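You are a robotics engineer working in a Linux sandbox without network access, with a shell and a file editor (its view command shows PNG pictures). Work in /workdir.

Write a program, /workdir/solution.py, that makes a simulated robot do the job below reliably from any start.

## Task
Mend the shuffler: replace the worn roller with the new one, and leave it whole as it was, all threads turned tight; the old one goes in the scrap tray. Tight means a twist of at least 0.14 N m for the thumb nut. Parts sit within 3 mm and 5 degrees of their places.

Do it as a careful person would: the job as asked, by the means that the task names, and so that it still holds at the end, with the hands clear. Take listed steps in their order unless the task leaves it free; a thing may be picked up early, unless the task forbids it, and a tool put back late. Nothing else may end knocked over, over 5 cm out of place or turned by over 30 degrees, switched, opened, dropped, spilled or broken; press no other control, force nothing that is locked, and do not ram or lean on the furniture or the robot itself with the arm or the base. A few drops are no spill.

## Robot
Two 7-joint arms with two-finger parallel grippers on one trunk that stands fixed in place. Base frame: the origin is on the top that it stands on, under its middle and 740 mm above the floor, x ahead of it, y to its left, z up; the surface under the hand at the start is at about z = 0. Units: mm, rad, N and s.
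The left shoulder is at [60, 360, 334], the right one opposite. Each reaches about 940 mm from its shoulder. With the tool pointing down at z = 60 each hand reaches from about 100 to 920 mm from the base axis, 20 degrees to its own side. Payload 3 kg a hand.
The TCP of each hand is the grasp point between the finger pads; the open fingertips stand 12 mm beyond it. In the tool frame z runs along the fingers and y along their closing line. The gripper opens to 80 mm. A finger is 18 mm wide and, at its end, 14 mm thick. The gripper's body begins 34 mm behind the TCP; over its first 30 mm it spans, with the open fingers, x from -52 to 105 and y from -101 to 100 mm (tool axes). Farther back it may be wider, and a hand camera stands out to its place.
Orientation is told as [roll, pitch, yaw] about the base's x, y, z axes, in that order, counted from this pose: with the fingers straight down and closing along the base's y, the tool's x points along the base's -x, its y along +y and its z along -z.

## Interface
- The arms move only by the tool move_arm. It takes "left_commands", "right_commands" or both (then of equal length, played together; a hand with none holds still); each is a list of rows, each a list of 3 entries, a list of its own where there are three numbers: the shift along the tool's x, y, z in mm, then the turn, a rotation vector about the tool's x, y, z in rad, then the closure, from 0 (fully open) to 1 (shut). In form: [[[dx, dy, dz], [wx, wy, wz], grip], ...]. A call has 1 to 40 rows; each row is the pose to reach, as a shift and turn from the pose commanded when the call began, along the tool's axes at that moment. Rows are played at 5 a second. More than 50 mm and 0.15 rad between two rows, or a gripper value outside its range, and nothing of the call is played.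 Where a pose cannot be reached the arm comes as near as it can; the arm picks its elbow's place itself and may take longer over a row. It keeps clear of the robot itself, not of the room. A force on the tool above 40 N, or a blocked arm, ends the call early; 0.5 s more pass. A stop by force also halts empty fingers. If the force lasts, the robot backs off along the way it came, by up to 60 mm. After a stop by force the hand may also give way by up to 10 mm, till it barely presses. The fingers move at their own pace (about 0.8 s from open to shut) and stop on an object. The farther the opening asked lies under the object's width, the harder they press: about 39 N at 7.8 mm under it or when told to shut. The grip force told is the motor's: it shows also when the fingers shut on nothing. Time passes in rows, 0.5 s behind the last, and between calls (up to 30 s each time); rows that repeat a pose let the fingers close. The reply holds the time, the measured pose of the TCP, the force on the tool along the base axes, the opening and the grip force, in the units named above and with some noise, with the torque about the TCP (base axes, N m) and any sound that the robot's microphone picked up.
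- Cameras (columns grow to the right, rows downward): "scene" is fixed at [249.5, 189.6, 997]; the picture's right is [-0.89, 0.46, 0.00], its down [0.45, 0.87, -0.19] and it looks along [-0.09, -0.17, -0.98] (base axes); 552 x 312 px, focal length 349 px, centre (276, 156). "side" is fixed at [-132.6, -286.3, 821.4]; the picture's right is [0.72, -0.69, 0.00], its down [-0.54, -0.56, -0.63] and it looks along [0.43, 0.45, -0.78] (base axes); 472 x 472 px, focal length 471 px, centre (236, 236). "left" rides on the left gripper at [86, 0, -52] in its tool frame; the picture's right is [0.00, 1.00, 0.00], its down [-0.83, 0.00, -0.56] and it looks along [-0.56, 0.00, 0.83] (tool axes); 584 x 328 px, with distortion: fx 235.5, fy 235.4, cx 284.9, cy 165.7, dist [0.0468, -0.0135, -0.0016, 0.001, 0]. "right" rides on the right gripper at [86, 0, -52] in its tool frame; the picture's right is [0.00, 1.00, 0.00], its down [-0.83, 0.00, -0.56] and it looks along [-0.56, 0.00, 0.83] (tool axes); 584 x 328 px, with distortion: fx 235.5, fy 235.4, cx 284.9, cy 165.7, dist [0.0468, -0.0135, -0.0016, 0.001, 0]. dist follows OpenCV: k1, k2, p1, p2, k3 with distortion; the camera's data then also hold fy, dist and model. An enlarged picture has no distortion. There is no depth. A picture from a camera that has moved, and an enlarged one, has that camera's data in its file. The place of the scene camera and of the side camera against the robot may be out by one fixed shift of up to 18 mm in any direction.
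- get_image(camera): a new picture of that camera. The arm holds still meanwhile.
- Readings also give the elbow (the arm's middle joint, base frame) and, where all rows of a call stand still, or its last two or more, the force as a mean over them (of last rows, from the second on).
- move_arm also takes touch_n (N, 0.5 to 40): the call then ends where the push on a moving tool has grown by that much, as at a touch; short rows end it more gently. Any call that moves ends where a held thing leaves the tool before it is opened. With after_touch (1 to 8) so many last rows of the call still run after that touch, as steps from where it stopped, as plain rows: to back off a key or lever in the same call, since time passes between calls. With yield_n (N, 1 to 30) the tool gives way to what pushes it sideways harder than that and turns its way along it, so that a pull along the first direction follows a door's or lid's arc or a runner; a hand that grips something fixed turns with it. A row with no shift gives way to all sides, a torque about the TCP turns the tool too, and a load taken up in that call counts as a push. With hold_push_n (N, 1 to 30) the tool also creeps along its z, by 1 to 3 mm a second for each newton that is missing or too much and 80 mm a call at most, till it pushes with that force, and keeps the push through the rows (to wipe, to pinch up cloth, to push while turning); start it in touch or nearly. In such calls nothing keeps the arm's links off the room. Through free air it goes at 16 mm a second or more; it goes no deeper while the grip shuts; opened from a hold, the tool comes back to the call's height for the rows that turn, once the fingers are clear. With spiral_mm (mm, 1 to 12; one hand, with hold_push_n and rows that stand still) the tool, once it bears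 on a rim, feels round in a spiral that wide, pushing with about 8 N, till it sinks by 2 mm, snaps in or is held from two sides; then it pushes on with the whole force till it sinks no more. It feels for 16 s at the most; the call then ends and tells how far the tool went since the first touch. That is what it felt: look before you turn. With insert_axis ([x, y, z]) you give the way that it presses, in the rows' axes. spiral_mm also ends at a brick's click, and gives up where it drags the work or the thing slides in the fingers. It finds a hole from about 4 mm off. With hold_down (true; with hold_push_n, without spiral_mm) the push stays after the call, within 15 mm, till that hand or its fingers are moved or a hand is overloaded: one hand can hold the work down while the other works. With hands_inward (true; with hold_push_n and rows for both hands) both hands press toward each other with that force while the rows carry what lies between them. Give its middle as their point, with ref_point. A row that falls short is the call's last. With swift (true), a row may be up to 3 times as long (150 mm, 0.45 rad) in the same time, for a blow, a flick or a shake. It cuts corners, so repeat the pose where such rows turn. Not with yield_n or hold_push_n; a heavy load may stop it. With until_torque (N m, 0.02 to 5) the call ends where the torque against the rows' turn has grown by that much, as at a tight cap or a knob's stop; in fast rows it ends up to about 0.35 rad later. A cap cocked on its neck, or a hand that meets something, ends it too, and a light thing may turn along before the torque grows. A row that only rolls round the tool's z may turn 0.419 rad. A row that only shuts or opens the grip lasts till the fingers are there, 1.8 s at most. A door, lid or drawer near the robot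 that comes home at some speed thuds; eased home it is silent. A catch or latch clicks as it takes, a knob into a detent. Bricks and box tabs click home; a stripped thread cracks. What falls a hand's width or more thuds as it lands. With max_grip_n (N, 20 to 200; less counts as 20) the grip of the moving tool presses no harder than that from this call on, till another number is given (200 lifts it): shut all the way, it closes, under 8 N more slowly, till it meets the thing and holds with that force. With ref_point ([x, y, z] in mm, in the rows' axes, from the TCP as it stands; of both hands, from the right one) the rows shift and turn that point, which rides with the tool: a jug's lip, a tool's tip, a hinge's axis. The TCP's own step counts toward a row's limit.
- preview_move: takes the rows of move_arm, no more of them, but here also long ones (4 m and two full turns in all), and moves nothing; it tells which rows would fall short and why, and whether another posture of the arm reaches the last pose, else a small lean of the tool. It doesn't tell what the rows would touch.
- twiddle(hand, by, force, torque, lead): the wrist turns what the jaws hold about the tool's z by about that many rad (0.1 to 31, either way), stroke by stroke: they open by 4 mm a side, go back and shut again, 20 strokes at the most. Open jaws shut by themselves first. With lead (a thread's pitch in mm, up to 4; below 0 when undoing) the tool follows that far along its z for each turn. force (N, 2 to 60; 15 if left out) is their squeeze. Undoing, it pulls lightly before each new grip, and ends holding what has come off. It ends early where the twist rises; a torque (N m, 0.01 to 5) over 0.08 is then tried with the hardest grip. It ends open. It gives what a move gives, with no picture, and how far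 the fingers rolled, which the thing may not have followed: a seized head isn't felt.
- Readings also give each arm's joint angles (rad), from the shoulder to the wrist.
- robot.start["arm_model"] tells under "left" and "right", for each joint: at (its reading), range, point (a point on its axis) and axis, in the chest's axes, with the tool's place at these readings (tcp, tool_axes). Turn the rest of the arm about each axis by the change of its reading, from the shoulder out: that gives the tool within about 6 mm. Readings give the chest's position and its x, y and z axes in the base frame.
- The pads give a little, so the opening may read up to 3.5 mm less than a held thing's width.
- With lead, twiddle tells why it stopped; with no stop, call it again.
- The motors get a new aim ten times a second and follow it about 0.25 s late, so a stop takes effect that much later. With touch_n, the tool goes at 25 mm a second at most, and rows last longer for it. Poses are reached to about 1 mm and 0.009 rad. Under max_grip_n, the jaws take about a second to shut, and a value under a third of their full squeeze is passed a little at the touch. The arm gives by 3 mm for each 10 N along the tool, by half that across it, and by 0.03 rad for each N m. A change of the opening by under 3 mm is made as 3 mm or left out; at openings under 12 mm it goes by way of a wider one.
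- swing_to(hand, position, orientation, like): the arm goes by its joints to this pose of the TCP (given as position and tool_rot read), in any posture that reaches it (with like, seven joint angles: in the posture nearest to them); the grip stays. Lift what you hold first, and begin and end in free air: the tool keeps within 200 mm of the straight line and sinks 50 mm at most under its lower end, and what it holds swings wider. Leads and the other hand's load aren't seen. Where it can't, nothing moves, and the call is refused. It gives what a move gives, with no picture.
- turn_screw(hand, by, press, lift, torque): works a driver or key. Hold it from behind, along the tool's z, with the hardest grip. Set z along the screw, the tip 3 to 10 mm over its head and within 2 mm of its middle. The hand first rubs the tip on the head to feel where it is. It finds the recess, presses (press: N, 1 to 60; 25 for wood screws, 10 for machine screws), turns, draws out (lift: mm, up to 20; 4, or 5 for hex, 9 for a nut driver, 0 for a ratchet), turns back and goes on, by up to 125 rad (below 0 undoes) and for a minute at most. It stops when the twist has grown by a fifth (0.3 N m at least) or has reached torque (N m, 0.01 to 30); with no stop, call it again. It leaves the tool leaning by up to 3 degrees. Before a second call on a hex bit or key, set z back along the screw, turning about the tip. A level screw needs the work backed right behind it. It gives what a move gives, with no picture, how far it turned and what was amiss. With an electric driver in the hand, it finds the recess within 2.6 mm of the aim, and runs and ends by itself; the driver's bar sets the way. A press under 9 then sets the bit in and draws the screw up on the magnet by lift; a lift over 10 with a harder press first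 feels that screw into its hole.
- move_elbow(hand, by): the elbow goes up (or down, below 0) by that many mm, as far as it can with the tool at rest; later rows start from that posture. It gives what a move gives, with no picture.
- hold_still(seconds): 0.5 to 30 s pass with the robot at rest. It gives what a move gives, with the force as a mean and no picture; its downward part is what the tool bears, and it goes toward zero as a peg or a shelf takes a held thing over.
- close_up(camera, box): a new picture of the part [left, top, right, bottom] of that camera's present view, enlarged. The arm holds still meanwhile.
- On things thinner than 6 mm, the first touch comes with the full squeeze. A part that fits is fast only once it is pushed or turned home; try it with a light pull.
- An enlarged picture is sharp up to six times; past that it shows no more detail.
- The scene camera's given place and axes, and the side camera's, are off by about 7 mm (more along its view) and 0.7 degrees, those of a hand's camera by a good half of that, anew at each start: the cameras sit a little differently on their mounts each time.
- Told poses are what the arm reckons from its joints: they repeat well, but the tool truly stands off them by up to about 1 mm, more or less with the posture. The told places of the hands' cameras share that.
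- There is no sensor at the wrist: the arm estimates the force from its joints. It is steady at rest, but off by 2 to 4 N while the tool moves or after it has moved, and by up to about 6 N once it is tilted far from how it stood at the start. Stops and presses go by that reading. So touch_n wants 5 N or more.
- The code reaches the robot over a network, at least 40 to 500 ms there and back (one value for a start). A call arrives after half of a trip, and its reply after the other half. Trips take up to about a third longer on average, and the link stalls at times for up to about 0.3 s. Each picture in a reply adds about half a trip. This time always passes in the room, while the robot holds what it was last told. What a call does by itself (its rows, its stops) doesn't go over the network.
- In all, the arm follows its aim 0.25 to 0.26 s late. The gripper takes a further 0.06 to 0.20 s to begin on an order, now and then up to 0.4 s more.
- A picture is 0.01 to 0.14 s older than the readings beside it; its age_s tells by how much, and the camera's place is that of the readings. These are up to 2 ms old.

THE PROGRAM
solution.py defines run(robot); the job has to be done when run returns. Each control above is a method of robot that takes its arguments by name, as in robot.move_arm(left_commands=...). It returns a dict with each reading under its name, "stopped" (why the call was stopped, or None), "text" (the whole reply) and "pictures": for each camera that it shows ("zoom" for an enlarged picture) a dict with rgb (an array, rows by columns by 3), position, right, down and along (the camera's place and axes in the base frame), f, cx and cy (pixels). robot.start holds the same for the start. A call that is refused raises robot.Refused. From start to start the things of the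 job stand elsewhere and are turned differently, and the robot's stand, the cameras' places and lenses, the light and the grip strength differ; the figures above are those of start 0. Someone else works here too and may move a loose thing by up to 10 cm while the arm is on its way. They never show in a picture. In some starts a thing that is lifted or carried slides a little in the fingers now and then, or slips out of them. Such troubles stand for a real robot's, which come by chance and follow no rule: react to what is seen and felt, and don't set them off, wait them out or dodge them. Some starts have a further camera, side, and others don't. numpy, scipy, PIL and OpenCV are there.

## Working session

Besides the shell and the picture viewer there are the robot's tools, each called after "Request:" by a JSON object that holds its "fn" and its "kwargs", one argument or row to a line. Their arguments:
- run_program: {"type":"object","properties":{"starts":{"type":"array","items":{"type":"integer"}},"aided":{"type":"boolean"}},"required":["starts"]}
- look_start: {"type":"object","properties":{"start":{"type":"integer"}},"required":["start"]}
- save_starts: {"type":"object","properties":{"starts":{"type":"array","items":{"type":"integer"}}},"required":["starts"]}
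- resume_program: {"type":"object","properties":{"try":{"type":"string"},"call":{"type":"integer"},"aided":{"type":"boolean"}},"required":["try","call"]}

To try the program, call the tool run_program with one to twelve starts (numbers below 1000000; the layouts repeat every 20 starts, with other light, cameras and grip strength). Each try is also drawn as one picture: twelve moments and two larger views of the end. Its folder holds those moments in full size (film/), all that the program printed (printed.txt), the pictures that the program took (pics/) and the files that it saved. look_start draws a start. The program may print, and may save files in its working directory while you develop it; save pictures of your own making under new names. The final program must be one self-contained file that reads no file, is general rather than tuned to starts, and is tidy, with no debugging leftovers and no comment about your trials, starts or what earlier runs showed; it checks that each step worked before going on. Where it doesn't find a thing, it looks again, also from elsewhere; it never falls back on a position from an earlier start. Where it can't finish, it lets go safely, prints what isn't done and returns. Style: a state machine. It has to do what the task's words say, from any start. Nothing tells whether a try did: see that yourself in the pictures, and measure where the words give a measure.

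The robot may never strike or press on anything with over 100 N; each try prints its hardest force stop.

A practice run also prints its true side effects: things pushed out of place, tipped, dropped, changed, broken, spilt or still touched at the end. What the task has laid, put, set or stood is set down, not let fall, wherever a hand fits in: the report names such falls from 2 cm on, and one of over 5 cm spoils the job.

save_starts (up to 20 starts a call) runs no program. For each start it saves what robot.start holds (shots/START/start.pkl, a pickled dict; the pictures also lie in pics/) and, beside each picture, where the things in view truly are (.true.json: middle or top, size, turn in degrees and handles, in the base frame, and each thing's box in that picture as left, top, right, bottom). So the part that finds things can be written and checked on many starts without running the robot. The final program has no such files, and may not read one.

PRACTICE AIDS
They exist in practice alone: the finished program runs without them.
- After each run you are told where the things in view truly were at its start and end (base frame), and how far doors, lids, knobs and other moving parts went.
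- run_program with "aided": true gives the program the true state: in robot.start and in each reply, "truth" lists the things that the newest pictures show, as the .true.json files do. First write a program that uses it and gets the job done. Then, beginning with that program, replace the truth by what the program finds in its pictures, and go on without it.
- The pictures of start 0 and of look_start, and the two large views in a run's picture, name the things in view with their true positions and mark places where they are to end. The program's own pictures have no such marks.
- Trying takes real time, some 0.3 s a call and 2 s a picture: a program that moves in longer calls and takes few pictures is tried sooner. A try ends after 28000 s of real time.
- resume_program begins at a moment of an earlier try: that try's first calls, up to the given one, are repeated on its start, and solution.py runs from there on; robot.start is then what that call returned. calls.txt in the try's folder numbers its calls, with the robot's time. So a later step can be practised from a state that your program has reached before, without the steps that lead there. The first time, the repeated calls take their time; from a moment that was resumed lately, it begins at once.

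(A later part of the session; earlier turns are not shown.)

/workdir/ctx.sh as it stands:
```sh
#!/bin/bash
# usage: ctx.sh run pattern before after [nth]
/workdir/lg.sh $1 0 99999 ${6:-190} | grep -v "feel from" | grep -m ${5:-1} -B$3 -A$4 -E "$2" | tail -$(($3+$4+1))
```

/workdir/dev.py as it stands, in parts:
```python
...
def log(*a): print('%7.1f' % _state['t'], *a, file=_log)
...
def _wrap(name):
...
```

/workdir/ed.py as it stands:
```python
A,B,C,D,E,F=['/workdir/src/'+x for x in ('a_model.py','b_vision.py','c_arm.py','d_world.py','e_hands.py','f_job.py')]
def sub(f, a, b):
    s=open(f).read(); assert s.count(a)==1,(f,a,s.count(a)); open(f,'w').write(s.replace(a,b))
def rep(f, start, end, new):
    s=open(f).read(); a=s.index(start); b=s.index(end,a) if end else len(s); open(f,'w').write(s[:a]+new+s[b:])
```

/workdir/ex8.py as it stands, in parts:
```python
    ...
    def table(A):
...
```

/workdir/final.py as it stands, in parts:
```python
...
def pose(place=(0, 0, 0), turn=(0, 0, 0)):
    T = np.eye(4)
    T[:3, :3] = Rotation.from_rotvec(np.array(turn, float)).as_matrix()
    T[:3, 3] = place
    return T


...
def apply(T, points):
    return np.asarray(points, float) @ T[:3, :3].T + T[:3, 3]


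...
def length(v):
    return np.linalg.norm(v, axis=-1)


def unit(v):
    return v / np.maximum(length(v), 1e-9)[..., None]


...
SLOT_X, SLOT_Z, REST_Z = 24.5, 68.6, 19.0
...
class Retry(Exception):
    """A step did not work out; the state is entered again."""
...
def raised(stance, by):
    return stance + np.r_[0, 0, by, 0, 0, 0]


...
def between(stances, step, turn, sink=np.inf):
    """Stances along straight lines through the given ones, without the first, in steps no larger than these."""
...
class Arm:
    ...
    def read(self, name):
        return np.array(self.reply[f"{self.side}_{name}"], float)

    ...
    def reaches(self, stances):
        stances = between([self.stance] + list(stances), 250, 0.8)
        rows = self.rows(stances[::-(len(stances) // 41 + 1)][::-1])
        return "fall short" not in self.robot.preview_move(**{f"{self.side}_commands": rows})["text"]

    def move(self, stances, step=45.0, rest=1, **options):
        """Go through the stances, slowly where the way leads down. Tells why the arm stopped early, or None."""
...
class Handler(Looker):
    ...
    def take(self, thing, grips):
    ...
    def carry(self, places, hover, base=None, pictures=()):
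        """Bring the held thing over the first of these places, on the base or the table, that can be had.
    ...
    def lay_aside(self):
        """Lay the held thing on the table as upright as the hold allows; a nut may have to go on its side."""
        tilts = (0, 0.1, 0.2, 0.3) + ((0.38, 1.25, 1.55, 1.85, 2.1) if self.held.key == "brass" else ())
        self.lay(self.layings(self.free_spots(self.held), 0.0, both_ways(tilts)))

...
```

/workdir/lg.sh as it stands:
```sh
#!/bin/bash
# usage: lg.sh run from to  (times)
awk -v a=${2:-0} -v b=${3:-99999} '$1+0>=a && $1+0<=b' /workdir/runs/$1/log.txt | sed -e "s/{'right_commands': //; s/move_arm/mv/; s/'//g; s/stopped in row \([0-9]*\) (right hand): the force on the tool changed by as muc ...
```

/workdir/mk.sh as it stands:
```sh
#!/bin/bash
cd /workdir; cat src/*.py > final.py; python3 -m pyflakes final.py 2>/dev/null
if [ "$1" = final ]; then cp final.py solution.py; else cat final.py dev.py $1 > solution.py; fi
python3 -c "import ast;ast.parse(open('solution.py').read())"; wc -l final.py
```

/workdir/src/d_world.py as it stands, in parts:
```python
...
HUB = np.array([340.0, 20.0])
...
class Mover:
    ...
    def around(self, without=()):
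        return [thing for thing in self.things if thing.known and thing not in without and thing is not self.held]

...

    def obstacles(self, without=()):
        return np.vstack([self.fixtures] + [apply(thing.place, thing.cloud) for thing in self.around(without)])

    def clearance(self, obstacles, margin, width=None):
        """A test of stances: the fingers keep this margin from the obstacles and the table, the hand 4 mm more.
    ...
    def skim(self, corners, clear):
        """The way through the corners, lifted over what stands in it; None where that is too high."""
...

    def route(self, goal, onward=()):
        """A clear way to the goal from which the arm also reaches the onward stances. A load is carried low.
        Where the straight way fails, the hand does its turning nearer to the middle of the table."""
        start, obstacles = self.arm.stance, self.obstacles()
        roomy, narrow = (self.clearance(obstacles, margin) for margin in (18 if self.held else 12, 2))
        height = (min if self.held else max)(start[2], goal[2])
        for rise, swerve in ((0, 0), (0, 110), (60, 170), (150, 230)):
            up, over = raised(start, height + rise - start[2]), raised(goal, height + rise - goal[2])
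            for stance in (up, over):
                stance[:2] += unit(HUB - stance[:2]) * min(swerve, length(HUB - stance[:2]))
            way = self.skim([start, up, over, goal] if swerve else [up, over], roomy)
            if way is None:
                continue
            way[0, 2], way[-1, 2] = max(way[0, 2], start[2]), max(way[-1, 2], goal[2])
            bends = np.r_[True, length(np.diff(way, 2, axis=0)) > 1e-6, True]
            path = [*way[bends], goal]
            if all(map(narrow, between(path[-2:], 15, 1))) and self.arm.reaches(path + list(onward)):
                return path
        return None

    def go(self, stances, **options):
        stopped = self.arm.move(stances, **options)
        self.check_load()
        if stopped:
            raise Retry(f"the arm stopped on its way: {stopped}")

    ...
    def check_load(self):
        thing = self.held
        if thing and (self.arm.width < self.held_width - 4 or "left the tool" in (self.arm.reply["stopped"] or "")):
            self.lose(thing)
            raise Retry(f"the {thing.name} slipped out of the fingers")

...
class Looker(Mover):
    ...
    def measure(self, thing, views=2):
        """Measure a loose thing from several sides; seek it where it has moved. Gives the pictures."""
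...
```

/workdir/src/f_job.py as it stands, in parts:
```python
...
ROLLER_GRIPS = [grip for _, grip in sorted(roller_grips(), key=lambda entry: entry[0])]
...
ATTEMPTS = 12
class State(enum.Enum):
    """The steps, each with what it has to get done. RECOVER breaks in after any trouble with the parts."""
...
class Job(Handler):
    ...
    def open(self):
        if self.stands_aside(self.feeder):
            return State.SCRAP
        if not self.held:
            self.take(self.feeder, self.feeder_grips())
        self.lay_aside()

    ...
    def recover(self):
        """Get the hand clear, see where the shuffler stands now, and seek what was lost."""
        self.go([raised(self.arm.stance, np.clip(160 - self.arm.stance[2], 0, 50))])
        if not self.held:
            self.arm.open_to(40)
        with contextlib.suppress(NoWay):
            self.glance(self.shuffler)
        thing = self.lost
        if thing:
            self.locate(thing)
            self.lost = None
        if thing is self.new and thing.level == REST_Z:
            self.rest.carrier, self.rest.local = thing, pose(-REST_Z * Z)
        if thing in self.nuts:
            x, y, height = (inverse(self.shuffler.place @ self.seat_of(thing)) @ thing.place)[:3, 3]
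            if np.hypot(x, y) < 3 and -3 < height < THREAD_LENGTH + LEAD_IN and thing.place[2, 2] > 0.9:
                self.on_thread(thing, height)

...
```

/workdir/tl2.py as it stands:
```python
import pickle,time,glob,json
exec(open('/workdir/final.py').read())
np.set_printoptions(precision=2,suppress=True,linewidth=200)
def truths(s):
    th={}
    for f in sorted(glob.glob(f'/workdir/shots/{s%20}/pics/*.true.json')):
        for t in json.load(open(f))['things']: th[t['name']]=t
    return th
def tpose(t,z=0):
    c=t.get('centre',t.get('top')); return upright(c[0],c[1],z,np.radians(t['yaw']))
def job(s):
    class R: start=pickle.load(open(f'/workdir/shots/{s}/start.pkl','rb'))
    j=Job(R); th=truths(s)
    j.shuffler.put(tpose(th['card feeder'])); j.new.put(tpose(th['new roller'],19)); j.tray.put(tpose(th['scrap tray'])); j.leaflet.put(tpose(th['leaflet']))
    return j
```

```bash
cd /workdir; ./ctx.sh 017_start7 '!! fit_roller' 22 4 1 230; echo ======; ./ctx.sh 017_start7 '!! recover' 22 2 1 230; echo =====;  ./ctx.sh 017_start16 '!! fit_roller' 28 3 1 230
```

```text
 660.9 #213 move_elbow {hand: right, by: 300} -> [245.8, -127.1, 127.1] [0.005, 0.352, 1.979] F [-0.6, 0.1, -0.3] w 33.2 0.1 el [118, -370, 655] 
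 664.0 #215 mv 11} -> [259.0, 165.6, 213.1] [-0.004, -0.002, 1.979] F [-1.0, 0.8, 1.2] w 33.2 0.1 el [68, -212, 625] 
 665.2 fit079 shuffler confirm pics 1 share 0.98 [271.3 145.9 -0.9 0. -0. -66.3] d [-0.06 -0.29 -0.94 0. -0.02 0.05] 0.0s
 669.6 #219 mv 15} -> [291.1, 152.4, 212.5] [0.003, 0.002, 0.407] F [-1.5, 0.5, 1.3] w 33.2 0.0 el [55, -202, 620] 
 670.8 fit080 shuffler confirm pics 1 share 0.99 [271.6 146. -1.2 0. -0. -66.3] d [ 0.03 0.34 -1.22 0. -0.01 0. ] 0.1s
 670.8 fit081 shuffler confirm pics 2 share 0.93 [271.4 146. -1. 0. 0. -66.2] d [-0.05 -0.25 -0.99 0.02 0.02 0.06] 0.1s
 670.8 == REACH_ROUND new roller
 670.8 preview row 2 (row 2: the arm would meet the other arm; short by 24.0 mm and 0.14 rad; another posture of the arm reaches the last pose)
 676.1 #224 mv 18} -> [150.2, 194.4, 130.7] [-0.005, -0.002, -0.377] F [-1.7, 0.2, 1.8] w 33.2 0.1 el [4, -164, 589] 
 677.3 fit082 new roller confirm pics 1 share 0.52 [114.2 206.6 18.5 -0. 0. 102.6] d [-2.1 1.6 -0.53 -0. 0. 1.1 ] 0.0s
 677.3 fit083 new roller confirm pics 1 share 0.56 [113.3 206.3 18.4 -0. 0. 102.4] d [-2.17 2.52 -0.62 -0. 0. 0.88] 0.0s
 677.3 fit084 new roller confirm pics 1 share 0.94 [106.6 204.8 18. 0. -0. 102.3] d [-2.32 9.35 -0.97 0. 0. 0.78] 0.0s
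 677.3 preview row 2, 3, 4, 5, 6, 7, 8, 9, 10, 11, 12, 13, 14, 15, 16, 17 (row 2: the arm would meet the other arm; short by 74.0 mm and 0.035 rad; another 
 683.7 #229 mv 23} -> [206.0, 116.0, 130.9] [-0.007, 0.0, 2.26] F [0.0, 0.5, 1.0] w 33.2 0.1 el [75, -214, 626] 
 688.6 #230 mv 21} -> [93.4, 172.0, 131.0] [-0.004, -0.002, -1.951] F [-0.1, 0.6, 1.5] w 33.2 0.0 el [65, -193, 615] 
 689.8 fit085 new roller confirm pics 1 share 0.93 [106.8 205.2 18.1 0. 0. 102.2] d [ 0.33 -0.25 -0.87 0.01 0. -0.06] 0.0s
 689.8 fit086 new roller confirm pics 2 share 0.91 [106.7 204.9 17.6 0. -0. 102.2] d [-0.23 0.11 -1.37 0.01 0. 0.01] 0.0s
 691.5 #233 mv 2} -> [93.4, 172.0, 131.0] [-0.004, -0.002, -1.951] F [0.0, 0.6, 1.5] w 38.2 0.1 el [65, -193, 615] 
 691.5 preview row 3, 4, 5, 6, 7, 8, 9, 10, 11, 12, 13 (row 3: the arm would meet the other arm; short by 35.0 mm and 0.017 rad; another posture of the arm 
 691.5 preview row 10, 11, 12 (row 10: the arm would meet the other arm; short by 16.0 mm and 0.0 rad; another posture of the arm reaches the last pose)
   (16 previews)
 691.5 !! reach_round NoWay(there is no clear way there)
 691.5 !! fit_roller NoWay(there is no clear way there)
 691.5 == RECOVER
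 697.8 #250 mv 2} -> [93.3, 171.6, 159.8] [-0.004, -0.002, -1.951] F [-0.7, 0.7, 0.7] w 38.2 0.1 el [66, -212, 624] 
 698.9 #251 mv 2} -> [93.2, 171.5, 159.6] [-0.004, -0.002, -1.951] F [-0.7, 0.8, 0.6] w 38.2 0.1 el [66, -212, 624] 
 700.1 fit087 shuffler confirm pics 1 share 0.31 [272.3 145.7 -0.9 -0. -0. -65.8] d [ 0.62 0.77 -0.93 -0.01 -0.02 0.43] 0.0s
======
 888.9 fit137 shuffler confirm pics 1 share 0.61 [274.5 145.7 -2.6 0. -0. -66.1] d [ 1.62 2.81 -2.59 0.01 -0. 0.14] 0.1s
 888.9 fit138 shuffler confirm pics 1 share 0.63 [274.5 145.8 -2.5 0. -0. -66.1] d [ 1.6 2.84 -2.54 0.01 -0.03 0.14] 0.1s
 888.9 fit139 shuffler confirm pics 1 share 0.61 [274.4 145.8 -2.5 0. -0. -66.1] d [ 1.57 2.8 -2.48 0.01 -0.02 0.15] 0.1s
 888.9 == FIT_ROLLER
 888.9 preview row 1 (row 1: the arm would meet the other arm; short by 27.0 mm and 0.0 rad; another posture of the arm reaches the last pose)
 893.3 #461 mv 13} -> [293.9, 143.1, 210.8] [-0.002, -0.003, 0.012] F [-0.1, -0.1, 1.5] w 38.2 0.2 el [106, -231, 630] 
 894.5 fit140 shuffler confirm pics 1 share 0.54 [274.3 147.6 -1. -0. 0.1 -66.4] d [-1.69 0.57 -1. -0.01 0.07 -0.24] 0.0s
 894.5 fit141 shuffler confirm pics 1 share 0.99 [271.3 146.2 -1.2 -0. 0. -66.2] d [-1.67 -2.69 -1.25 -0.03 0.01 -0.13] 0.1s
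 898.9 #465 mv 15} -> [268.8, 167.8, 212.6] [-0.004, -0.002, 1.588] F [-1.4, -0.1, 2.0] w 38.2 0.1 el [111, -224, 626] 
 900.1 fit142 shuffler confirm pics 1 share 0.98 [271.2 146. -0.8 -0. 0. -66.3] d [ 0.1 -0.19 -0.84 -0.03 0. -0.03] 0.0s
 900.1 fit143 shuffler confirm pics 2 share 0.98 [271.2 146.2 -1.1 -0. 0.1 -66.2] d [-0.13 0.07 -1.08 -0.03 0.06 0.06] 0.1s
 900.1 == REACH_ROUND new roller
 900.1 preview row 2, 3 (row 2: the arm would meet the other arm; short by 18.0 mm and 0.0 rad; another posture of the arm reaches the last pose)
 905.5 #470 mv 17} -> [107.3, 204.8, 112.8] [0.005, -0.002, 1.583] F [-0.3, 1.6, 1.0] w 38.2 0.0 el [99, -165, 593] 
 906.7 fit144 new roller confirm pics 1 share 0.98 [106.5 204.5 18.4 0. -0. 102.2] d [-0.3 -0.09 -0.64 0.01 0. 0.02] 0.0s
 906.7 preview row 1, 2, 3, 4, 5, 6, 7, 8, 9, 10 (row 1: the arm would meet the other arm; short by 113.0 mm and 0.0 rad; another posture of the arm reaches
 906.7 preview row 1, 2, 3 (row 1: the arm would meet the other arm; short by 110.0 mm and 0.0 rad; another posture of the arm reaches the last pose)
   (160 previews)
 906.7 !! reach_round NoWay(there is no clear way there)
 906.7 !! fit_roller NoWay(there is no clear way there)
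 906.7 == RECOVER
 949.3 #633 mv 3} -> [107.3, 204.3, 124.7] [0.005, -0.002, 1.583] F [-1.4, 1.8, 0.4] w 38.2 0.0 el [98, -172, 599] 
 949.3 !! recover Retry(the arm stopped on its way: the arm fell short)
 949.3 == RECOVER
 950.2 #634 mv 2} -> [107.3, 204.1, 126.7] [0.005, -0.003, 1.583] F [-1.4, 1.1, 0.0] w 38.2 0.0 el [98, -173, 598] 
=====
 680.0 preview row 3, 4, 5, 6, 7, 8, 9, 10, 11, 12, 13, 14 (row 3: the arm would meet the other arm; short by 70.0 mm and 0.035 rad; another posture of the 
 687.6 #244 mv 31} -> [174.6, 258.4, 57.5] [0.005, -0.302, 1.965] F [-0.8, 1.2, 0.4] w 37.8 0.0 el [141, -122, 543] 
 689.0 #245 mv 2} -> [174.6, 258.4, 57.6] [0.005, -0.302, 1.965] F [-0.6, 1.2, 0.5] w 79.6 0.0 el [141, -122, 543] 
 690.1 fit130 new roller confirm pics 1 share 0.96 [170.3 267.8 18.7 0. 0. 112.6] d [-0.78 0.4 -0.27 0.01 -0. -0.43] 0.0s
 690.1 fit131 new roller confirm pics 3 share 0.91 [170. 268.6 18.4 0. -0. 113. ] d [ 0.84 0.02 -0.61 0.01 -0. 0.36] 0.0s
 691.4 #248 mv 2} -> [173.5, 261.5, 42.1] [-0.004, -0.301, 1.976] F [-0.8, 0.4, 0.5] w 79.6 0.0 el [141, -114, 532] 
 694.5 #249 mv 5, touch_n: 7.0} -> [170.3, 267.8, 23.5] [0.003, -0.3, 1.974] F [-0.4, 0.5, 1.3] w 79.6 0.1 el [282, -154, 456] 
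 694.5 feel end err [-0.27 0.56 0.34 0. 0. 0. ]
 694.5 grip [-0. 0. 5. 0. -0. 0.] 80.0 [ 0. -0.3 0. ]
 696.3 #250 mv 2} -> [170.5, 267.8, 23.3] [0.005, -0.3, 1.974] F [0.4, 0.4, 1.0] w 67.0 34.7 el [282, -154, 456] 
 698.4 #251 mv 6, touch_n: 9.0} -> [170.3, 267.8, 45.1] [0.005, -0.3, 1.974] F [-0.2, 1.1, -0.9] w 67.0 35.1 el [294, -167, 457] 
 699.6 #252 mv 3} -> [170.6, 267.5, 65.1] [0.005, -0.3, 1.974] F [-0.3, 1.2, -1.7] w 67.0 34.2 el [292, -175, 468] 
 699.6 == SEAT shuffler
 700.7 truth new roller [171, 269, 62] -67/11; roller rest [171, 270, 11] -67/0
 700.7 hold133 new roller d [ 0.9 0.1 0.1 0. 2.3 -0. ] centre [170.4 267.4 60.6] tilt 14 1.00 1
 702.2 #255 move_elbow {hand: right, by: 300} -> [170.7, 267.9, 65.8] [0.005, -0.3, 1.972] F [0.9, 0.5, 0.1] w 67.0 35.0 el [244, -154, 507] 
 702.2 preview row 1, 2, 3, 4 (row 1: the arm would meet the other arm; short by 44.0 mm and 0.0 rad; another posture of the arm reaches the last pose)
 702.2 preview row 1, 2, 3, 4 (row 1: the arm would meet the other arm; short by 44.0 mm and 0.0 rad; another posture of the arm reaches the last pose)
   (8 previews)
 702.2 == LAY
 704.8 truth new roller [171, 269, 61] -67/11
 704.8 hold135 new roller d [-0.3 -0. 0.1 0. 3.6 -0. ] centre [170.5 267.7 60.3] tilt 11 1.00 1
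 706.0 #266 move_elbow {hand: right, by: 300} -> [170.5, 267.7, 65.6] [0.005, -0.3, 1.974] F [0.1, 1.0, 0.2] w 67.0 34.6 el [230, -149, 515] 
 706.0 preview row 1, 2, 3, 4 (row 1: the arm would meet the other arm; short by 43.0 mm and 0.0 rad; another posture of the arm reaches the last pose)
 706.0 preview row 1, 2, 3, 4 (row 1: the arm would meet the other arm; short by 44.0 mm and 0.0 rad; another posture of the arm reaches the last pose)
   (160 previews)
 706.0 !! lay NoWay(there is no clear way there)
 706.0 !! seat NoWay(there is no clear way there)
 706.0 !! fit_roller NoWay(there is no clear way there)
 706.0 == RECOVER
 734.7 #427 mv 3} -> [170.3, 267.8, 115.8] [0.005, -0.3, 1.972] F [-1.1, 0.7, -0.6] w 67.0 35.4 el [226, -171, 541] 
 735.8 truth new roller [170, 269, 111] -67/11
```

```bash
cd /workdir; python3 - <<'E'
from ed import *
sub(D,'''    def obstacles(self, without=()):
        return np.vstack([self.fixtures] + [apply(thing.place, thing.cloud) for thing in self.around(without)])
''','''    def clouds(self, without=()):
        return np.vstack([np.zeros((0, 3))] + [apply(thing.place, thing.cloud) for thing in self.around(without)])

    def obstacles(self, without=()):
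        return np.vstack([self.fixtures, self.clouds(without)])
''')
rep(D,'    def route(self, goal','    def go(self','''    def route(self, goal, onward=()):
        """A clear way to the goal from which the arm also reaches the onward stances. A load is carried low.
        Where the straight way fails, the hand does its turning nearer to the middle of the table."""
        start, clouds = self.arm.stance, self.clouds()
        roomy, narrow = (self.clearance(clouds, margin) for margin in (18 if self.held else 12, 2))
        off_stand = self.clearance(self.fixtures, 0)
        height = (min if self.held else max)(start[2], goal[2])
        for rise, swerve in ((0, 0), (0, 110), (60, 170), (150, 230)):
            up, over = raised(start, height + rise - start[2]), raised(goal, height + rise - goal[2])
            for stance in (up, over):
                stance[:2] += unit(HUB - stance[:2]) * min(swerve, length(HUB - stance[:2]))
            way = self.skim([start, up, over, goal] if swerve else [up, over], roomy)
            if way is None or not all(map(off_stand, way[1:])):
                continue
            way[0, 2], way[-1, 2] = max(way[0, 2], start[2]), max(way[-1, 2], goal[2])
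            bends = np.r_[True, length(np.diff(way, 2, axis=0)) > 1e-6, True]
            path = [*way[bends], goal]
            if all(map(narrow, between(path[-2:], 15, 1))) and self.arm.reaches(path + list(onward)):
                return path
        return None

''')
sub(F,'''        self.go([raised(self.arm.stance, np.clip(160 - self.arm.stance[2], 0, 50))])
        if not self.held:''','''        self.arm.move([raised(self.arm.stance, np.clip(130 - self.arm.stance[2], 0, 30))])
        self.check_load()
        if not self.held:''')
E
cat > ex10.py <<'E'

def _unscrew(self):
    pictures = self.measure(self.shuffler)
    if not self.held:
        self.take(self.new, ROLLER_GRIPS)
    slot = pose((SLOT_X, 0, SLOT_Z + 55))
    try:
        self.carry([slot, slot @ pose(turn=np.pi * Z)], 10, self.shuffler, pictures)
        log('   stance over slot', self.arm.stance)
    except NoWay:
        self.lay_aside(); raise Retry('other way')
    self.lay_aside()
    return State.DONE
Job.unscrew = _unscrew; _wrap('unscrew'); ATTEMPTS = 4
E
./mk.sh ex10.py; python3 - <<'E'
exec(open('/workdir/tl2.py').read())
for s in range(20):
    th=truths(s); n=th['new roller']; c=n['centre']; print(s,c[:2],n['yaw'],'base dist %.0f'%np.hypot(c[0]-60,c[1]-360),'shuffler',th['card feeder']['centre'][:2],th['card feeder']['yaw'],'tray',th['scrap tray'].get('top',th['scrap tray'].get('centre'))[:2])
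E
```

```text
1630 final.py
0 [296.0, 302.0] -112.0 base dist 243 shuffler [308.0, 178.0] -84.0 tray [205.0, -150.0]
1 [265.0, 297.0] -82.0 base dist 214 shuffler [175.0, 147.0] -91.0 tray [205.0, -200.0]
2 [391.0, 243.0] -103.0 base dist 351 shuffler [408.0, 96.0] -114.0 tray [305.0, -200.0]
3 [216.0, 288.0] -70.0 base dist 172 shuffler [264.0, 126.0] -141.0 tray [255.0, -200.0]
4 [196.0, 326.0] -65.0 base dist 140 shuffler [313.0, 183.0] -113.0 tray [305.0, -100.0]
5 [361.0, 333.0] -57.0 base dist 302 shuffler [288.0, 159.0] -116.0 tray [305.0, -150.0]
6 [253.0, 306.0] -73.0 base dist 200 shuffler [239.0, 150.0] -94.0 tray [205.0, -200.0]
7 [107.0, 204.0] -78.0 base dist 163 shuffler [275.0, 147.0] -68.0 tray [255.0, -150.0]
8 [354.0, 311.0] -125.0 base dist 298 shuffler [164.0, 97.0] -80.0 tray [392.0, 46.0]
9 [312.0, 256.0] -83.0 base dist 273 shuffler [412.0, 44.0] -121.0 tray [305.0, -250.0]
10 [358.0, 271.0] -56.0 base dist 311 shuffler [228.0, 91.0] -72.0 tray [255.0, -200.0]
11 [273.0, 275.0] -62.0 base dist 229 shuffler [236.0, 62.0] -26.0 tray [305.0, -200.0]
12 [344.0, 323.0] -85.0 base dist 286 shuffler [176.0, 163.0] -18.0 tray [305.0, -150.0]
13 [241.0, 268.0] -109.0 base dist 203 shuffler [357.0, 116.0] -139.0 tray [255.0, -200.0]
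14 [375.0, 320.0] -110.0 base dist 318 shuffler [365.0, 176.0] -109.0 tray [305.0, -150.0]
15 [193.0, 294.0] -92.0 base dist 148 shuffler [314.0, 119.0] -73.0 tray [305.0, -150.0]
16 [171.0, 269.0] -67.0 base dist 144 shuffler [423.0, 211.0] -117.0 tray [305.0, -100.0]
17 [232.0, 259.0] -125.0 base dist 199 shuffler [279.0, 127.0] -82.0 tray [205.0, -200.0]
18 [194.0, 418.0] -118.0 base dist 146 shuffler [330.0, 207.0] -118.0 tray [305.0, -50.0]
19 [324.0, 254.0] -67.0 base dist 284 shuffler [370.0, 76.0] -118.0 tray [255.0, -200.0]
```

Request:
{"fn": "run_program", "kwargs": {
  "starts": [4,7,15,16,18,3],
  "aided": true
}}

```text
start 4: the program ran to its end; ended at 208 s after 210 calls; force stops 0; side effects: none; picture: runs/018_start4/film.png
truly, at the start (base frame, mm): card shuffler middle [296.0, 141.0, 46.0], turned -113.0 degrees; card feeder middle [313.0, 183.0, 90.0], turned -113.0 degrees; feed roller middle [323.0, 207.0, 69.0], turned -113.0 degrees; new roller middle [196.0, 326.0, 19.0], turned -65.0 degrees; thumb nut middle [260.0, 207.0, 91.0], turned -113.0 degrees; thumb nut middle [367.0, 162.0, 91.0], turned -113.0 degrees; worn roller middle [304.0, 161.0, 69.0], turned -113.0 degrees; scrap tray top [305.0, -100.0, 4.0], turned -90.0 degrees; leaflet middle [598.0, 173.0, 133.0], turned -99.0 degrees; roller rest middle [196.0, 327.0, 11.0], turned -65.0 degrees
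truly, at the end (base frame, mm): card shuffler middle [296.0, 141.0, 46.0], turned -113.0 degrees; card feeder middle [313.0, 183.0, 90.0], turned -113.0 degrees; feed roller middle [323.0, 207.0, 69.0], turned -113.0 degrees; new roller middle [440.0, -101.0, 11.0], turned 157.0 degrees; thumb nut middle [260.0, 207.0, 91.0], turned -113.0 degrees; thumb nut middle [367.0, 162.0, 91.0], turned -113.0 degrees; worn roller middle [304.0, 161.0, 69.0], turned -113.0 degrees; scrap tray top [305.0, -100.0, 4.0], turned -90.0 degrees; scrap tray middle [305.0, -100.0, 13.0], turned -90.0 degrees; leaflet middle [598.0, 173.0, 133.0], turned -99.0 degrees
The shuffler is mended.

start 7: the program ran to its end; ended at 133 s after 88 calls; force stops 0; side effects: none; picture: runs/018_start7/film.png
truly, at the start (base frame, mm): card shuffler middle [293.0, 104.0, 46.0], turned -68.0 degrees; card feeder middle [275.0, 147.0, 90.0], turned -68.0 degrees; feed roller middle [266.0, 171.0, 69.0], turned -68.0 degrees; new roller middle [107.0, 204.0, 19.0], turned -78.0 degrees; thumb nut middle [221.0, 126.0, 91.0], turned -68.0 degrees; thumb nut middle [329.0, 169.0, 91.0], turned -68.0 degrees; worn roller middle [285.0, 124.0, 69.0], turned -68.0 degrees; scrap tray top [255.0, -150.0, 4.0], turned -90.0 degrees; leaflet middle [516.0, 84.0, 133.0], turned -89.0 degrees
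truly, at the end (base frame, mm): card shuffler middle [293.0, 104.0, 46.0], turned -68.0 degrees; card feeder middle [275.0, 147.0, 90.0], turned -68.0 degrees; feed roller middle [266.0, 171.0, 69.0], turned -68.0 degrees; new roller middle [440.0, -240.0, 11.0], turned -68.0 degrees; thumb nut middle [221.0, 126.0, 91.0], turned -68.0 degrees; thumb nut middle [329.0, 169.0, 91.0], turned -68.0 degrees; worn roller middle [285.0, 124.0, 69.0], turned -68.0 degrees; scrap tray top [255.0, -150.0, 4.0], turned -90.0 degrees; leaflet middle [516.0, 84.0, 133.0], turned -89.0 degrees; scrap tray middle [255.0, -150.0, 13.0], turned -90.0 degrees
The shuffler is mended.

start 15: the program ran to its end; ended at 184 s after 125 calls; force stops 0; side effects: none; picture: runs/018_start15/film.png
truly, at the start (base frame, mm): card shuffler middle [328.0, 75.0, 46.0], turned -73.0 degrees; card feeder middle [314.0, 119.0, 90.0], turned -73.0 degrees; feed roller middle [307.0, 143.0, 69.0], turned -73.0 degrees; new roller middle [193.0, 294.0, 19.0], turned -92.0 degrees; thumb nut middle [259.0, 103.0, 91.0], turned -73.0 degrees; thumb nut middle [370.0, 137.0, 91.0], turned -73.0 degrees; worn roller middle [321.0, 96.0, 69.0], turned -73.0 degrees; scrap tray top [305.0, -150.0, 4.0], turned -90.0 degrees; leaflet middle [586.0, 136.0, 133.0], turned -97.0 degrees; scrap tray middle [305.0, -150.0, 13.0], turned -90.0 degrees
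truly, at the end (base frame, mm): card shuffler middle [328.0, 75.0, 46.0], turned -73.0 degrees; card feeder middle [314.0, 119.0, 90.0], turned -73.0 degrees; feed roller middle [307.0, 143.0, 69.0], turned -73.0 degrees; new roller middle [440.0, -159.0, 11.0], turned -73.0 degrees; thumb nut middle [259.0, 103.0, 91.0], turned -73.0 degrees; thumb nut middle [370.0, 137.0, 91.0], turned -73.0 degrees; worn roller middle [321.0, 96.0, 69.0], turned -73.0 degrees; scrap tray top [305.0, -150.0, 4.0], turned -90.0 degrees; scrap tray middle [305.0, -150.0, 13.0], turned -90.0 degrees; leaflet middle [586.0, 136.0, 133.0], turned -97.0 degrees
While taking off the thumb nuts: the arm stopped on its way: the arm fell short.
The shuffler is mended.

start 16: the program ran to its end; ended at 129 s after 93 calls; force stops 0; side effects: none; picture: runs/018_start16/film.png
truly, at the start (base frame, mm): card shuffler middle [402.0, 170.0, 46.0], turned -117.0 degrees; card feeder middle [423.0, 211.0, 90.0], turned -117.0 degrees; feed roller middle [435.0, 234.0, 69.0], turned -117.0 degrees; new roller middle [171.0, 269.0, 19.0], turned -67.0 degrees; thumb nut middle [372.0, 238.0, 91.0], turned -117.0 degrees; thumb nut middle [475.0, 186.0, 91.0], turned -117.0 degrees; worn roller middle [412.0, 189.0, 69.0], turned -117.0 degrees; scrap tray top [305.0, -100.0, 4.0], turned -90.0 degrees; leaflet middle [645.0, 264.0, 133.0], turned -91.0 degrees; scrap tray middle [305.0, -100.0, 13.0], turned -90.0 degrees; roller rest middle [170.0, 270.0, 11.0], turned -67.0 degrees
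truly, at the end (base frame, mm): card shuffler middle [402.0, 170.0, 46.0], turned -117.0 degrees; card feeder middle [423.0, 211.0, 90.0], turned -117.0 degrees; feed roller middle [435.0, 234.0, 69.0], turned -117.0 degrees; new roller middle [441.0, -58.0, 11.0], turned -117.0 degrees; thumb nut middle [372.0, 238.0, 91.0], turned -117.0 degrees; thumb nut middle [475.0, 186.0, 91.0], turned -117.0 degrees; worn roller middle [412.0, 189.0, 69.0], turned -117.0 degrees; scrap tray top [305.0, -100.0, 4.0], turned -90.0 degrees; scrap tray middle [305.0, -100.0, 13.0], turned -90.0 degrees
The shuffler is mended.

start 18: the program ran to its end; ended at 162 s after 171 calls; force stops 0; side effects: none; picture: runs/018_start18/film.png
truly, at the start (base frame, mm): card shuffler middle [308.0, 166.0, 46.0], turned -118.0 degrees; card feeder middle [330.0, 207.0, 90.0], turned -118.0 degrees; feed roller middle [342.0, 229.0, 69.0], turned -118.0 degrees; new roller middle [194.0, 418.0, 19.0], turned -118.0 degrees; thumb nut middle [279.0, 235.0, 91.0], turned -118.0 degrees; thumb nut middle [381.0, 180.0, 91.0], turned -118.0 degrees; worn roller middle [318.0, 185.0, 69.0], turned -118.0 degrees; scrap tray top [305.0, -50.0, 4.0], turned -90.0 degrees; leaflet middle [585.0, 95.0, 133.0], turned -105.0 degrees; roller rest middle [194.0, 418.0, 11.0], turned -118.0 degrees; scrap tray middle [305.0, -50.0, 13.0], turned -90.0 degrees
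truly, at the end (base frame, mm): card shuffler middle [308.0, 166.0, 46.0], turned -118.0 degrees; card feeder middle [330.0, 207.0, 90.0], turned -118.0 degrees; feed roller middle [342.0, 229.0, 69.0], turned -118.0 degrees; new roller middle [401.0, -179.0, 11.0], turned -118.0 degrees; thumb nut middle [279.0, 235.0, 91.0], turned -118.0 degrees; thumb nut middle [381.0, 180.0, 91.0], turned -118.0 degrees; worn roller middle [318.0, 185.0, 69.0], turned -118.0 degrees; scrap tray top [305.0, -50.0, 4.0], turned -90.0 degrees; scrap tray middle [305.0, -50.0, 13.0], turned -90.0 degrees; leaflet middle [585.0, 95.0, 133.0], turned -105.0 degrees
The shuffler is mended.

start 3: the program ran to its end; ended at 179 s after 237 calls; force stops 0; side effects: none; picture: runs/018_start3/film.png
truly, at the start (base frame, mm): card shuffler middle [228.0, 97.0, 46.0], turned -141.0 degrees; card feeder middle [264.0, 126.0, 90.0], turned -141.0 degrees; feed roller middle [283.0, 142.0, 69.0], turned -141.0 degrees; new roller middle [216.0, 288.0, 19.0], turned -70.0 degrees; thumb nut middle [228.0, 172.0, 91.0], turned -141.0 degrees; thumb nut middle [301.0, 82.0, 91.0], turned -141.0 degrees; worn roller middle [244.0, 111.0, 69.0], turned -141.0 degrees; scrap tray top [255.0, -200.0, 4.0], turned -90.0 degrees; leaflet middle [598.0, 137.0, 133.0], turned -92.0 degrees
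truly, at the end (base frame, mm): card shuffler middle [228.0, 97.0, 46.0], turned -141.0 degrees; card feeder middle [264.0, 126.0, 90.0], turned -141.0 degrees; feed roller middle [283.0, 142.0, 69.0], turned -141.0 degrees; new roller middle [361.0, -21.0, 11.0], turned 39.0 degrees; thumb nut middle [228.0, 172.0, 91.0], turned -141.0 degrees; thumb nut middle [301.0, 82.0, 91.0], turned -141.0 degrees; worn roller middle [244.0, 111.0, 69.0], turned -141.0 degrees; scrap tray top [255.0, -200.0, 4.0], turned -90.0 degrees; scrap tray middle [255.0, -200.0, 13.0], turned -90.0 degrees
While taking off the thumb nuts: other way.
The shuffler is mended.
```

```bash
cd /workdir; for s in 4 7 15 16 18 3; do echo "-- $s"; grep -h "grip \[\|stance over\| hold0" runs/018_start$s/log.txt | cut -c1-170; done; ./ctx.sh 018_start15 '!! unscrew' 14 8 1 230; echo; ./ctx.sh 018_start3 '== LAY' 12 1 1 260
```

```text
-- 4
  137.2    grip [  0.   -2.4   6.6  -0.  -20.1  90. ] 42 [ 0.    0.   -0.33]
  143.8  hold019 new roller d [-1.3 -0.4 -0.2  0.1  0.4  0.1] centre [194.3 326.9  60.2] tilt 0 1.00 1
  159.6  hold023 new roller d [ 0.3  0.7  0.3  0.1 -0.1  0.3] centre [303.7 163.3 132.7] tilt 0 0.93 1
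  159.6    stance over slot [299.8  164.7  139.7    0.    -0.35  -0.39]
  161.7  hold025 new roller d [ 0.1  0.  -0.   0.1  0.   0.1] centre [303.6 163.4 132.7] tilt 0 0.94 1
  169.1  hold027 new roller d [-0.4  0.1  0.2  0.  -0.3  0. ] centre [ 440.7 -100.    56.6] tilt 0 1.00 1
-- 7
   94.5    grip [  0.  -0.   5.   0.  -0. 180.] 80.0 [0. 0. 0.]
  100.9  hold018 new roller d [-0.2  0.3  0.  -0.   1.3  0. ] centre [105.3 204.2  60.4] tilt 1 1.00 1
  108.2  hold024 new roller d [-0.3 -0.5 -0.1  0.   1.2 -0. ] centre [284.7 125.4 132.3] tilt 0 0.82 1
  108.2    stance over slot [284.6  124.9  137.    -0.    -0.02   1.96]
  110.0  hold026 new roller d [-0.  -0.1  0.1  0.   1.1 -0. ] centre [284.8 125.4 132.3] tilt 2 0.82 1
  117.9  hold028 new roller d [ 0.1  0.4  0.1 -0.1  1.2  0. ] centre [ 439.1 -239.7   56.7] tilt 1 1.00 1
-- 15
  114.3    grip [ -0.   0.   7.   0.  -0. -90.] 34 [0.   0.31 0.  ]
  144.1  hold031 new roller d [ 0.3  0.3  2.7 -0.   0.8 -0.1] centre [316.7 134.7 179.4] tilt 21 0.97 1
  155.2  hold037 new roller d [-0.6  0.1 -0.4 -0.  -0.1 -0.1] centre [320.   96.3 132.8] tilt 0 1.00 1
  155.2    stance over slot [320.1   96.7  143.2   -0.01  -0.01   3.44]
  157.2  hold039 new roller d [-0.1  0.   0.  -0.  -0.1 -0.1] centre [320.   96.2 132.8] tilt 0 1.00 1
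  164.1  hold041 new roller d [-0.1  0.1  0.1 -0.  -0.2 -0.1] centre [ 439.7 -160.6   56.8] tilt 0 0.98 1
-- 16
   93.7    grip [  0.  -0.   5.   0.  -0. 180.] 80.0 [0.  0.3 0. ]
  100.0  hold017 new roller d [ 0.8  0.1 -0.4 -0.1 -0.3  0. ] centre [170.4 267.9  60.5] tilt 17 0.99 1
  107.9  hold021 new roller d [-0.3 -0.3  0.2 -0.   1.   0. ] centre [411.7 190.3 133.3] tilt 0 1.00 1
  107.9    stance over slot [411.9 191.1 138.4  -0.    0.    1.1]
  109.3  hold023 new roller d [-0.1 -0.1  0.  -0.   1.4  0. ] centre [411.7 190.3 133.3] tilt 2 1.00 1
  114.7  hold025 new roller d [ 0.1 -0.2 -0.4  0.  -1.1 -0. ] centre [439.3 -60.2  56.6] tilt 0 1.00 1
-- 18
  120.7    grip [ 0.   4.   5.8  0.  34.4 90. ] 38 [0. 0. 0.]
  127.1  hold017 new roller d [-0.5 -0.5  0.6  0.   1.2  0. ] centre [194.3 416.   60.6] tilt 1 0.90 1
  134.2  hold021 new roller d [-0.1 -0.2 -0.2  0.  -0.4  0. ] centre [319.  185.4 132.6] tilt 0 0.98 1
  134.2    stance over slot [321.9  184.7  139.5    0.01   0.58  -0.49]
  135.6  hold023 new roller d [-0.  -0.  -0.  -0.   0.1  0. ] centre [319.  185.4 132.6] tilt 0 0.94 1
  144.7  hold025 new roller d [ 0.2  0.  -0.1 -0.   0.2  0. ] centre [ 399.6 -181.    55.7] tilt 0 0.99 1
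-- 3
   91.0    grip [ 0.  12.   5.8  0.  34.4 90. ] 38 [ 0.   -0.12  0.  ]
   96.3  hold017 new roller d [-0.6  0.2  0.4 -0.   1.4  0. ] centre [216.1 289.8  59.2] tilt 6 1.00 1
   98.2  hold019 new roller d [-0.   0.  -0.   0.   0.2 -0. ] centre [216.1 289.8  59.2] tilt 7 1.00 1
  104.6  hold021 new roller d [-0.2  0.   0.  -0.  -0.6  0. ] centre [360.8 -19.8  53.9] tilt 0 1.00 1
  145.3    grip [ 0.   9.   4.9 -0.  11.5 90. ] 38 [0. 0. 0.]
  150.6  hold035 new roller d [-0.2  0.2  0.3  0.   0.8 -0.2] centre [359.1 -18.7  51.1] tilt 0 1.00 1
  159.7  hold041 new roller d [ 0.1 -0.8  0.1  0.1  0.8 -0.2] centre [246.3 112.6 134.3] tilt 0 0.91 1
  159.7    stance over slot [240.   119.3  140.     0.     0.18   2.25]
  161.1  hold043 new roller d [-0.1 -0.   0.1  0.  -0.4 -0.1] centre [246.2 112.8 134.1] tilt 0 0.98 1
  165.8  hold045 new roller d [-0.1  0.2 -0.3 -0.  -0.8 -0. ] centre [359.4 -20.2  56.3] tilt 0 1.00 1
 92.3 preview row 10, 11, 12 (row 10: the arm would meet the other arm; short by 37.0 mm and 0.0 rad; 
   (10 previews)
 102.9 #75 mv 26} -> [253.4, 169.0, 129.8] [-0.234, 0.002, 2.328] F [0.7, -0.6, 1.7] w 38.0 0.2 el [228, -236, 584] 
 108.2 #76 mv 22} -> [192.8, 280.9, 57.1] [-0.312, 0.002, 3.126] F [0.6, -1.4, -0.1] w 38.0 0.1 el [274, -159, 477] 
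 109.6 #77 mv 2} -> [192.7, 280.8, 57.2] [-0.312, 0.002, 3.126] F [0.5, -1.5, 0.1] w 34.0 0.0 el [274, -159, 477] 
 110.9 fit015 new roller confirm pics 1 share 0.91 [193.4 293.3 18.2 0. 0. -91.4] d [ 0.01 0.73 -0.85 0.01 0. -0.54] 0.0s
 110.9 fit016 new roller confirm pics 3 share 0.94 [192.7 293.4 17.8 0. -0. -91.2] d [-0.1 -0.7 -1.22 0.03 0. 0.2 ] 0.1s
 112.5 #80 mv 1} -> [191.8, 285.4, 43.8] [-0.313, 0.002, 3.117] F [0.6, -0.7, 1.2] w 34.0 0.0 el [272, -151, 467] 
 114.3 #81 mv 5, touch_n: 7.0} -> [192.6, 291.0, 25.5] [-0.304, -0.005, 3.119] F [1.2, -0.7, 4.1] w 34.0 0.1 el [273, -143, 452] 
 114.3 feel end err [-0.03 -0.25 1.05 0.01 -0.01 -0. ]
 114.3 grip [ -0. 0. 7. 0. -0. -90.] 34 [0. 0.31 0. ]
 115.7 #82 mv 2} -> [192.5, 291.2, 25.6] [-0.304, -0.003, 3.117] F [0.0, -0.4, 4.7] w 20.8 39.0 el [273, -142, 452] 
 117.8 #83 mv 6, touch_n: 9.0} -> [192.8, 290.9, 46.2] [-0.304, -0.003, 3.119] F [-0.1, -1.1, -0.4] w 20.5 38.4 el [273, -150, 465] 
 118.8 #84 mv 3} -> [192.8, 290.9, 46.0] [-0.304, -0.003, 3.119] F [-0.1, -1.0, -0.4] w 20.5 38.3 el [273, -150, 465] 
 118.8 !! unscrew Retry(the arm stopped on its way: the arm fell short)
 118.8 == RECOVER
 120.0 #85 mv 2} -> [193.1, 291.1, 76.1] [-0.304, -0.003, 3.117] F [0.7, -0.8, 0.5] w 20.5 38.6 el [271, -160, 481] 
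 121.3 truth new roller [193, 294, 67] -91/2; roller rest [193, 293, 11] -92/0
 121.3 fit017 shuffler confirm pics 1 share 0.00 [313.9 119.5 0. 0. 0. -73.1] d [0. 0. 0. 0. 0. 0.] 0.0s
 121.3 fit018 shuffler confirm pics 1 share 0.00 [313.9 119.5 0. 0. 0. -73.1] d [0. 0. 0. 0. 0. 0.] 0.0s
 121.3 fit019 shuffler confirm pics 1 share 0.00 [313.9 119.5 0. 0. 0. -73.1] d [0. 0. 0. 0. 0. 0.] 0.0s
 124.0 #88 move_elbow {hand: right, by: 300} -> [192.1, 291.4, 76.0] [-0.304, -0.005, 3.121] F [-0.4, -1.0, 0.2] w 20.5 39.0 el [150, -119, 534] 
 127.8 #90 mv 13} -> [288.5, 125.9, 210.3] [-0.003, -0.002, 2.735] F [0.2, -2.0, 0.5] w 20.5 39.7 el [119, -252, 636] 

 89.5 #158 mv 1} -> [237.6, 299.7, 40.3] [-0.156, 0.597, 0.258] F [3.6, -0.7, 0.4] w 38.4 0.0 el [211, -73, 371] 
 91.0 #159 mv 5, touch_n: 7.0} -> [226.6, 293.7, 24.0] [-0.145, 0.595, 0.272] F [2.4, -1.9, 1.3] w 38.4 0.2 el [213, -74, 378] 
 91.0 feel end err [-0.7 0.02 0.07 0. -0. 0. ]
 91.0 grip [ 0. 12. 5.8 0. 34.4 90. ] 38 [ 0. -0.12 0. ]
 92.3 #160 mv 2} -> [226.7, 293.6, 24.0] [-0.145, 0.595, 0.27] F [3.2, -2.1, 0.1] w 20.6 45.8 el [213, -74, 378] 
 94.1 #161 mv 6, touch_n: 9.0} -> [226.7, 293.1, 46.7] [-0.145, 0.595, 0.27] F [2.5, -1.5, -1.0] w 20.6 46.5 el [214, -78, 393] 
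 95.2 #162 mv 3} -> [226.6, 294.3, 65.6] [-0.145, 0.595, 0.27] F [1.5, -1.7, -1.0] w 20.6 46.0 el [212, -81, 405] 
 96.3 truth new roller [216, 290, 60] -70/10; roller rest [217, 288, 11] -70/0
 96.3 hold017 new roller d [-0.6 0.2 0.4 -0. 1.4 0. ] centre [216.1 289.8 59.2] tilt 6 1.00 1
 96.3 preview row 13, 14, 15 (row 13: the arm would meet the other arm; short by 19.0 mm and 0.0 rad; 
 96.3 preview row 20, 21, 22 (row 20: the arm would meet the other arm; short by 18.0 mm and 0.0 rad; 
   (3 previews)
 96.3 == LAY
 98.2 hold019 new roller d [-0. 0. -0. 0. 0.2 -0. ] centre [216.1 289.8 59.2] tilt 7 1.00 1
```

```bash
cd /workdir; ./mk.sh
```

```text
1630 final.py
```

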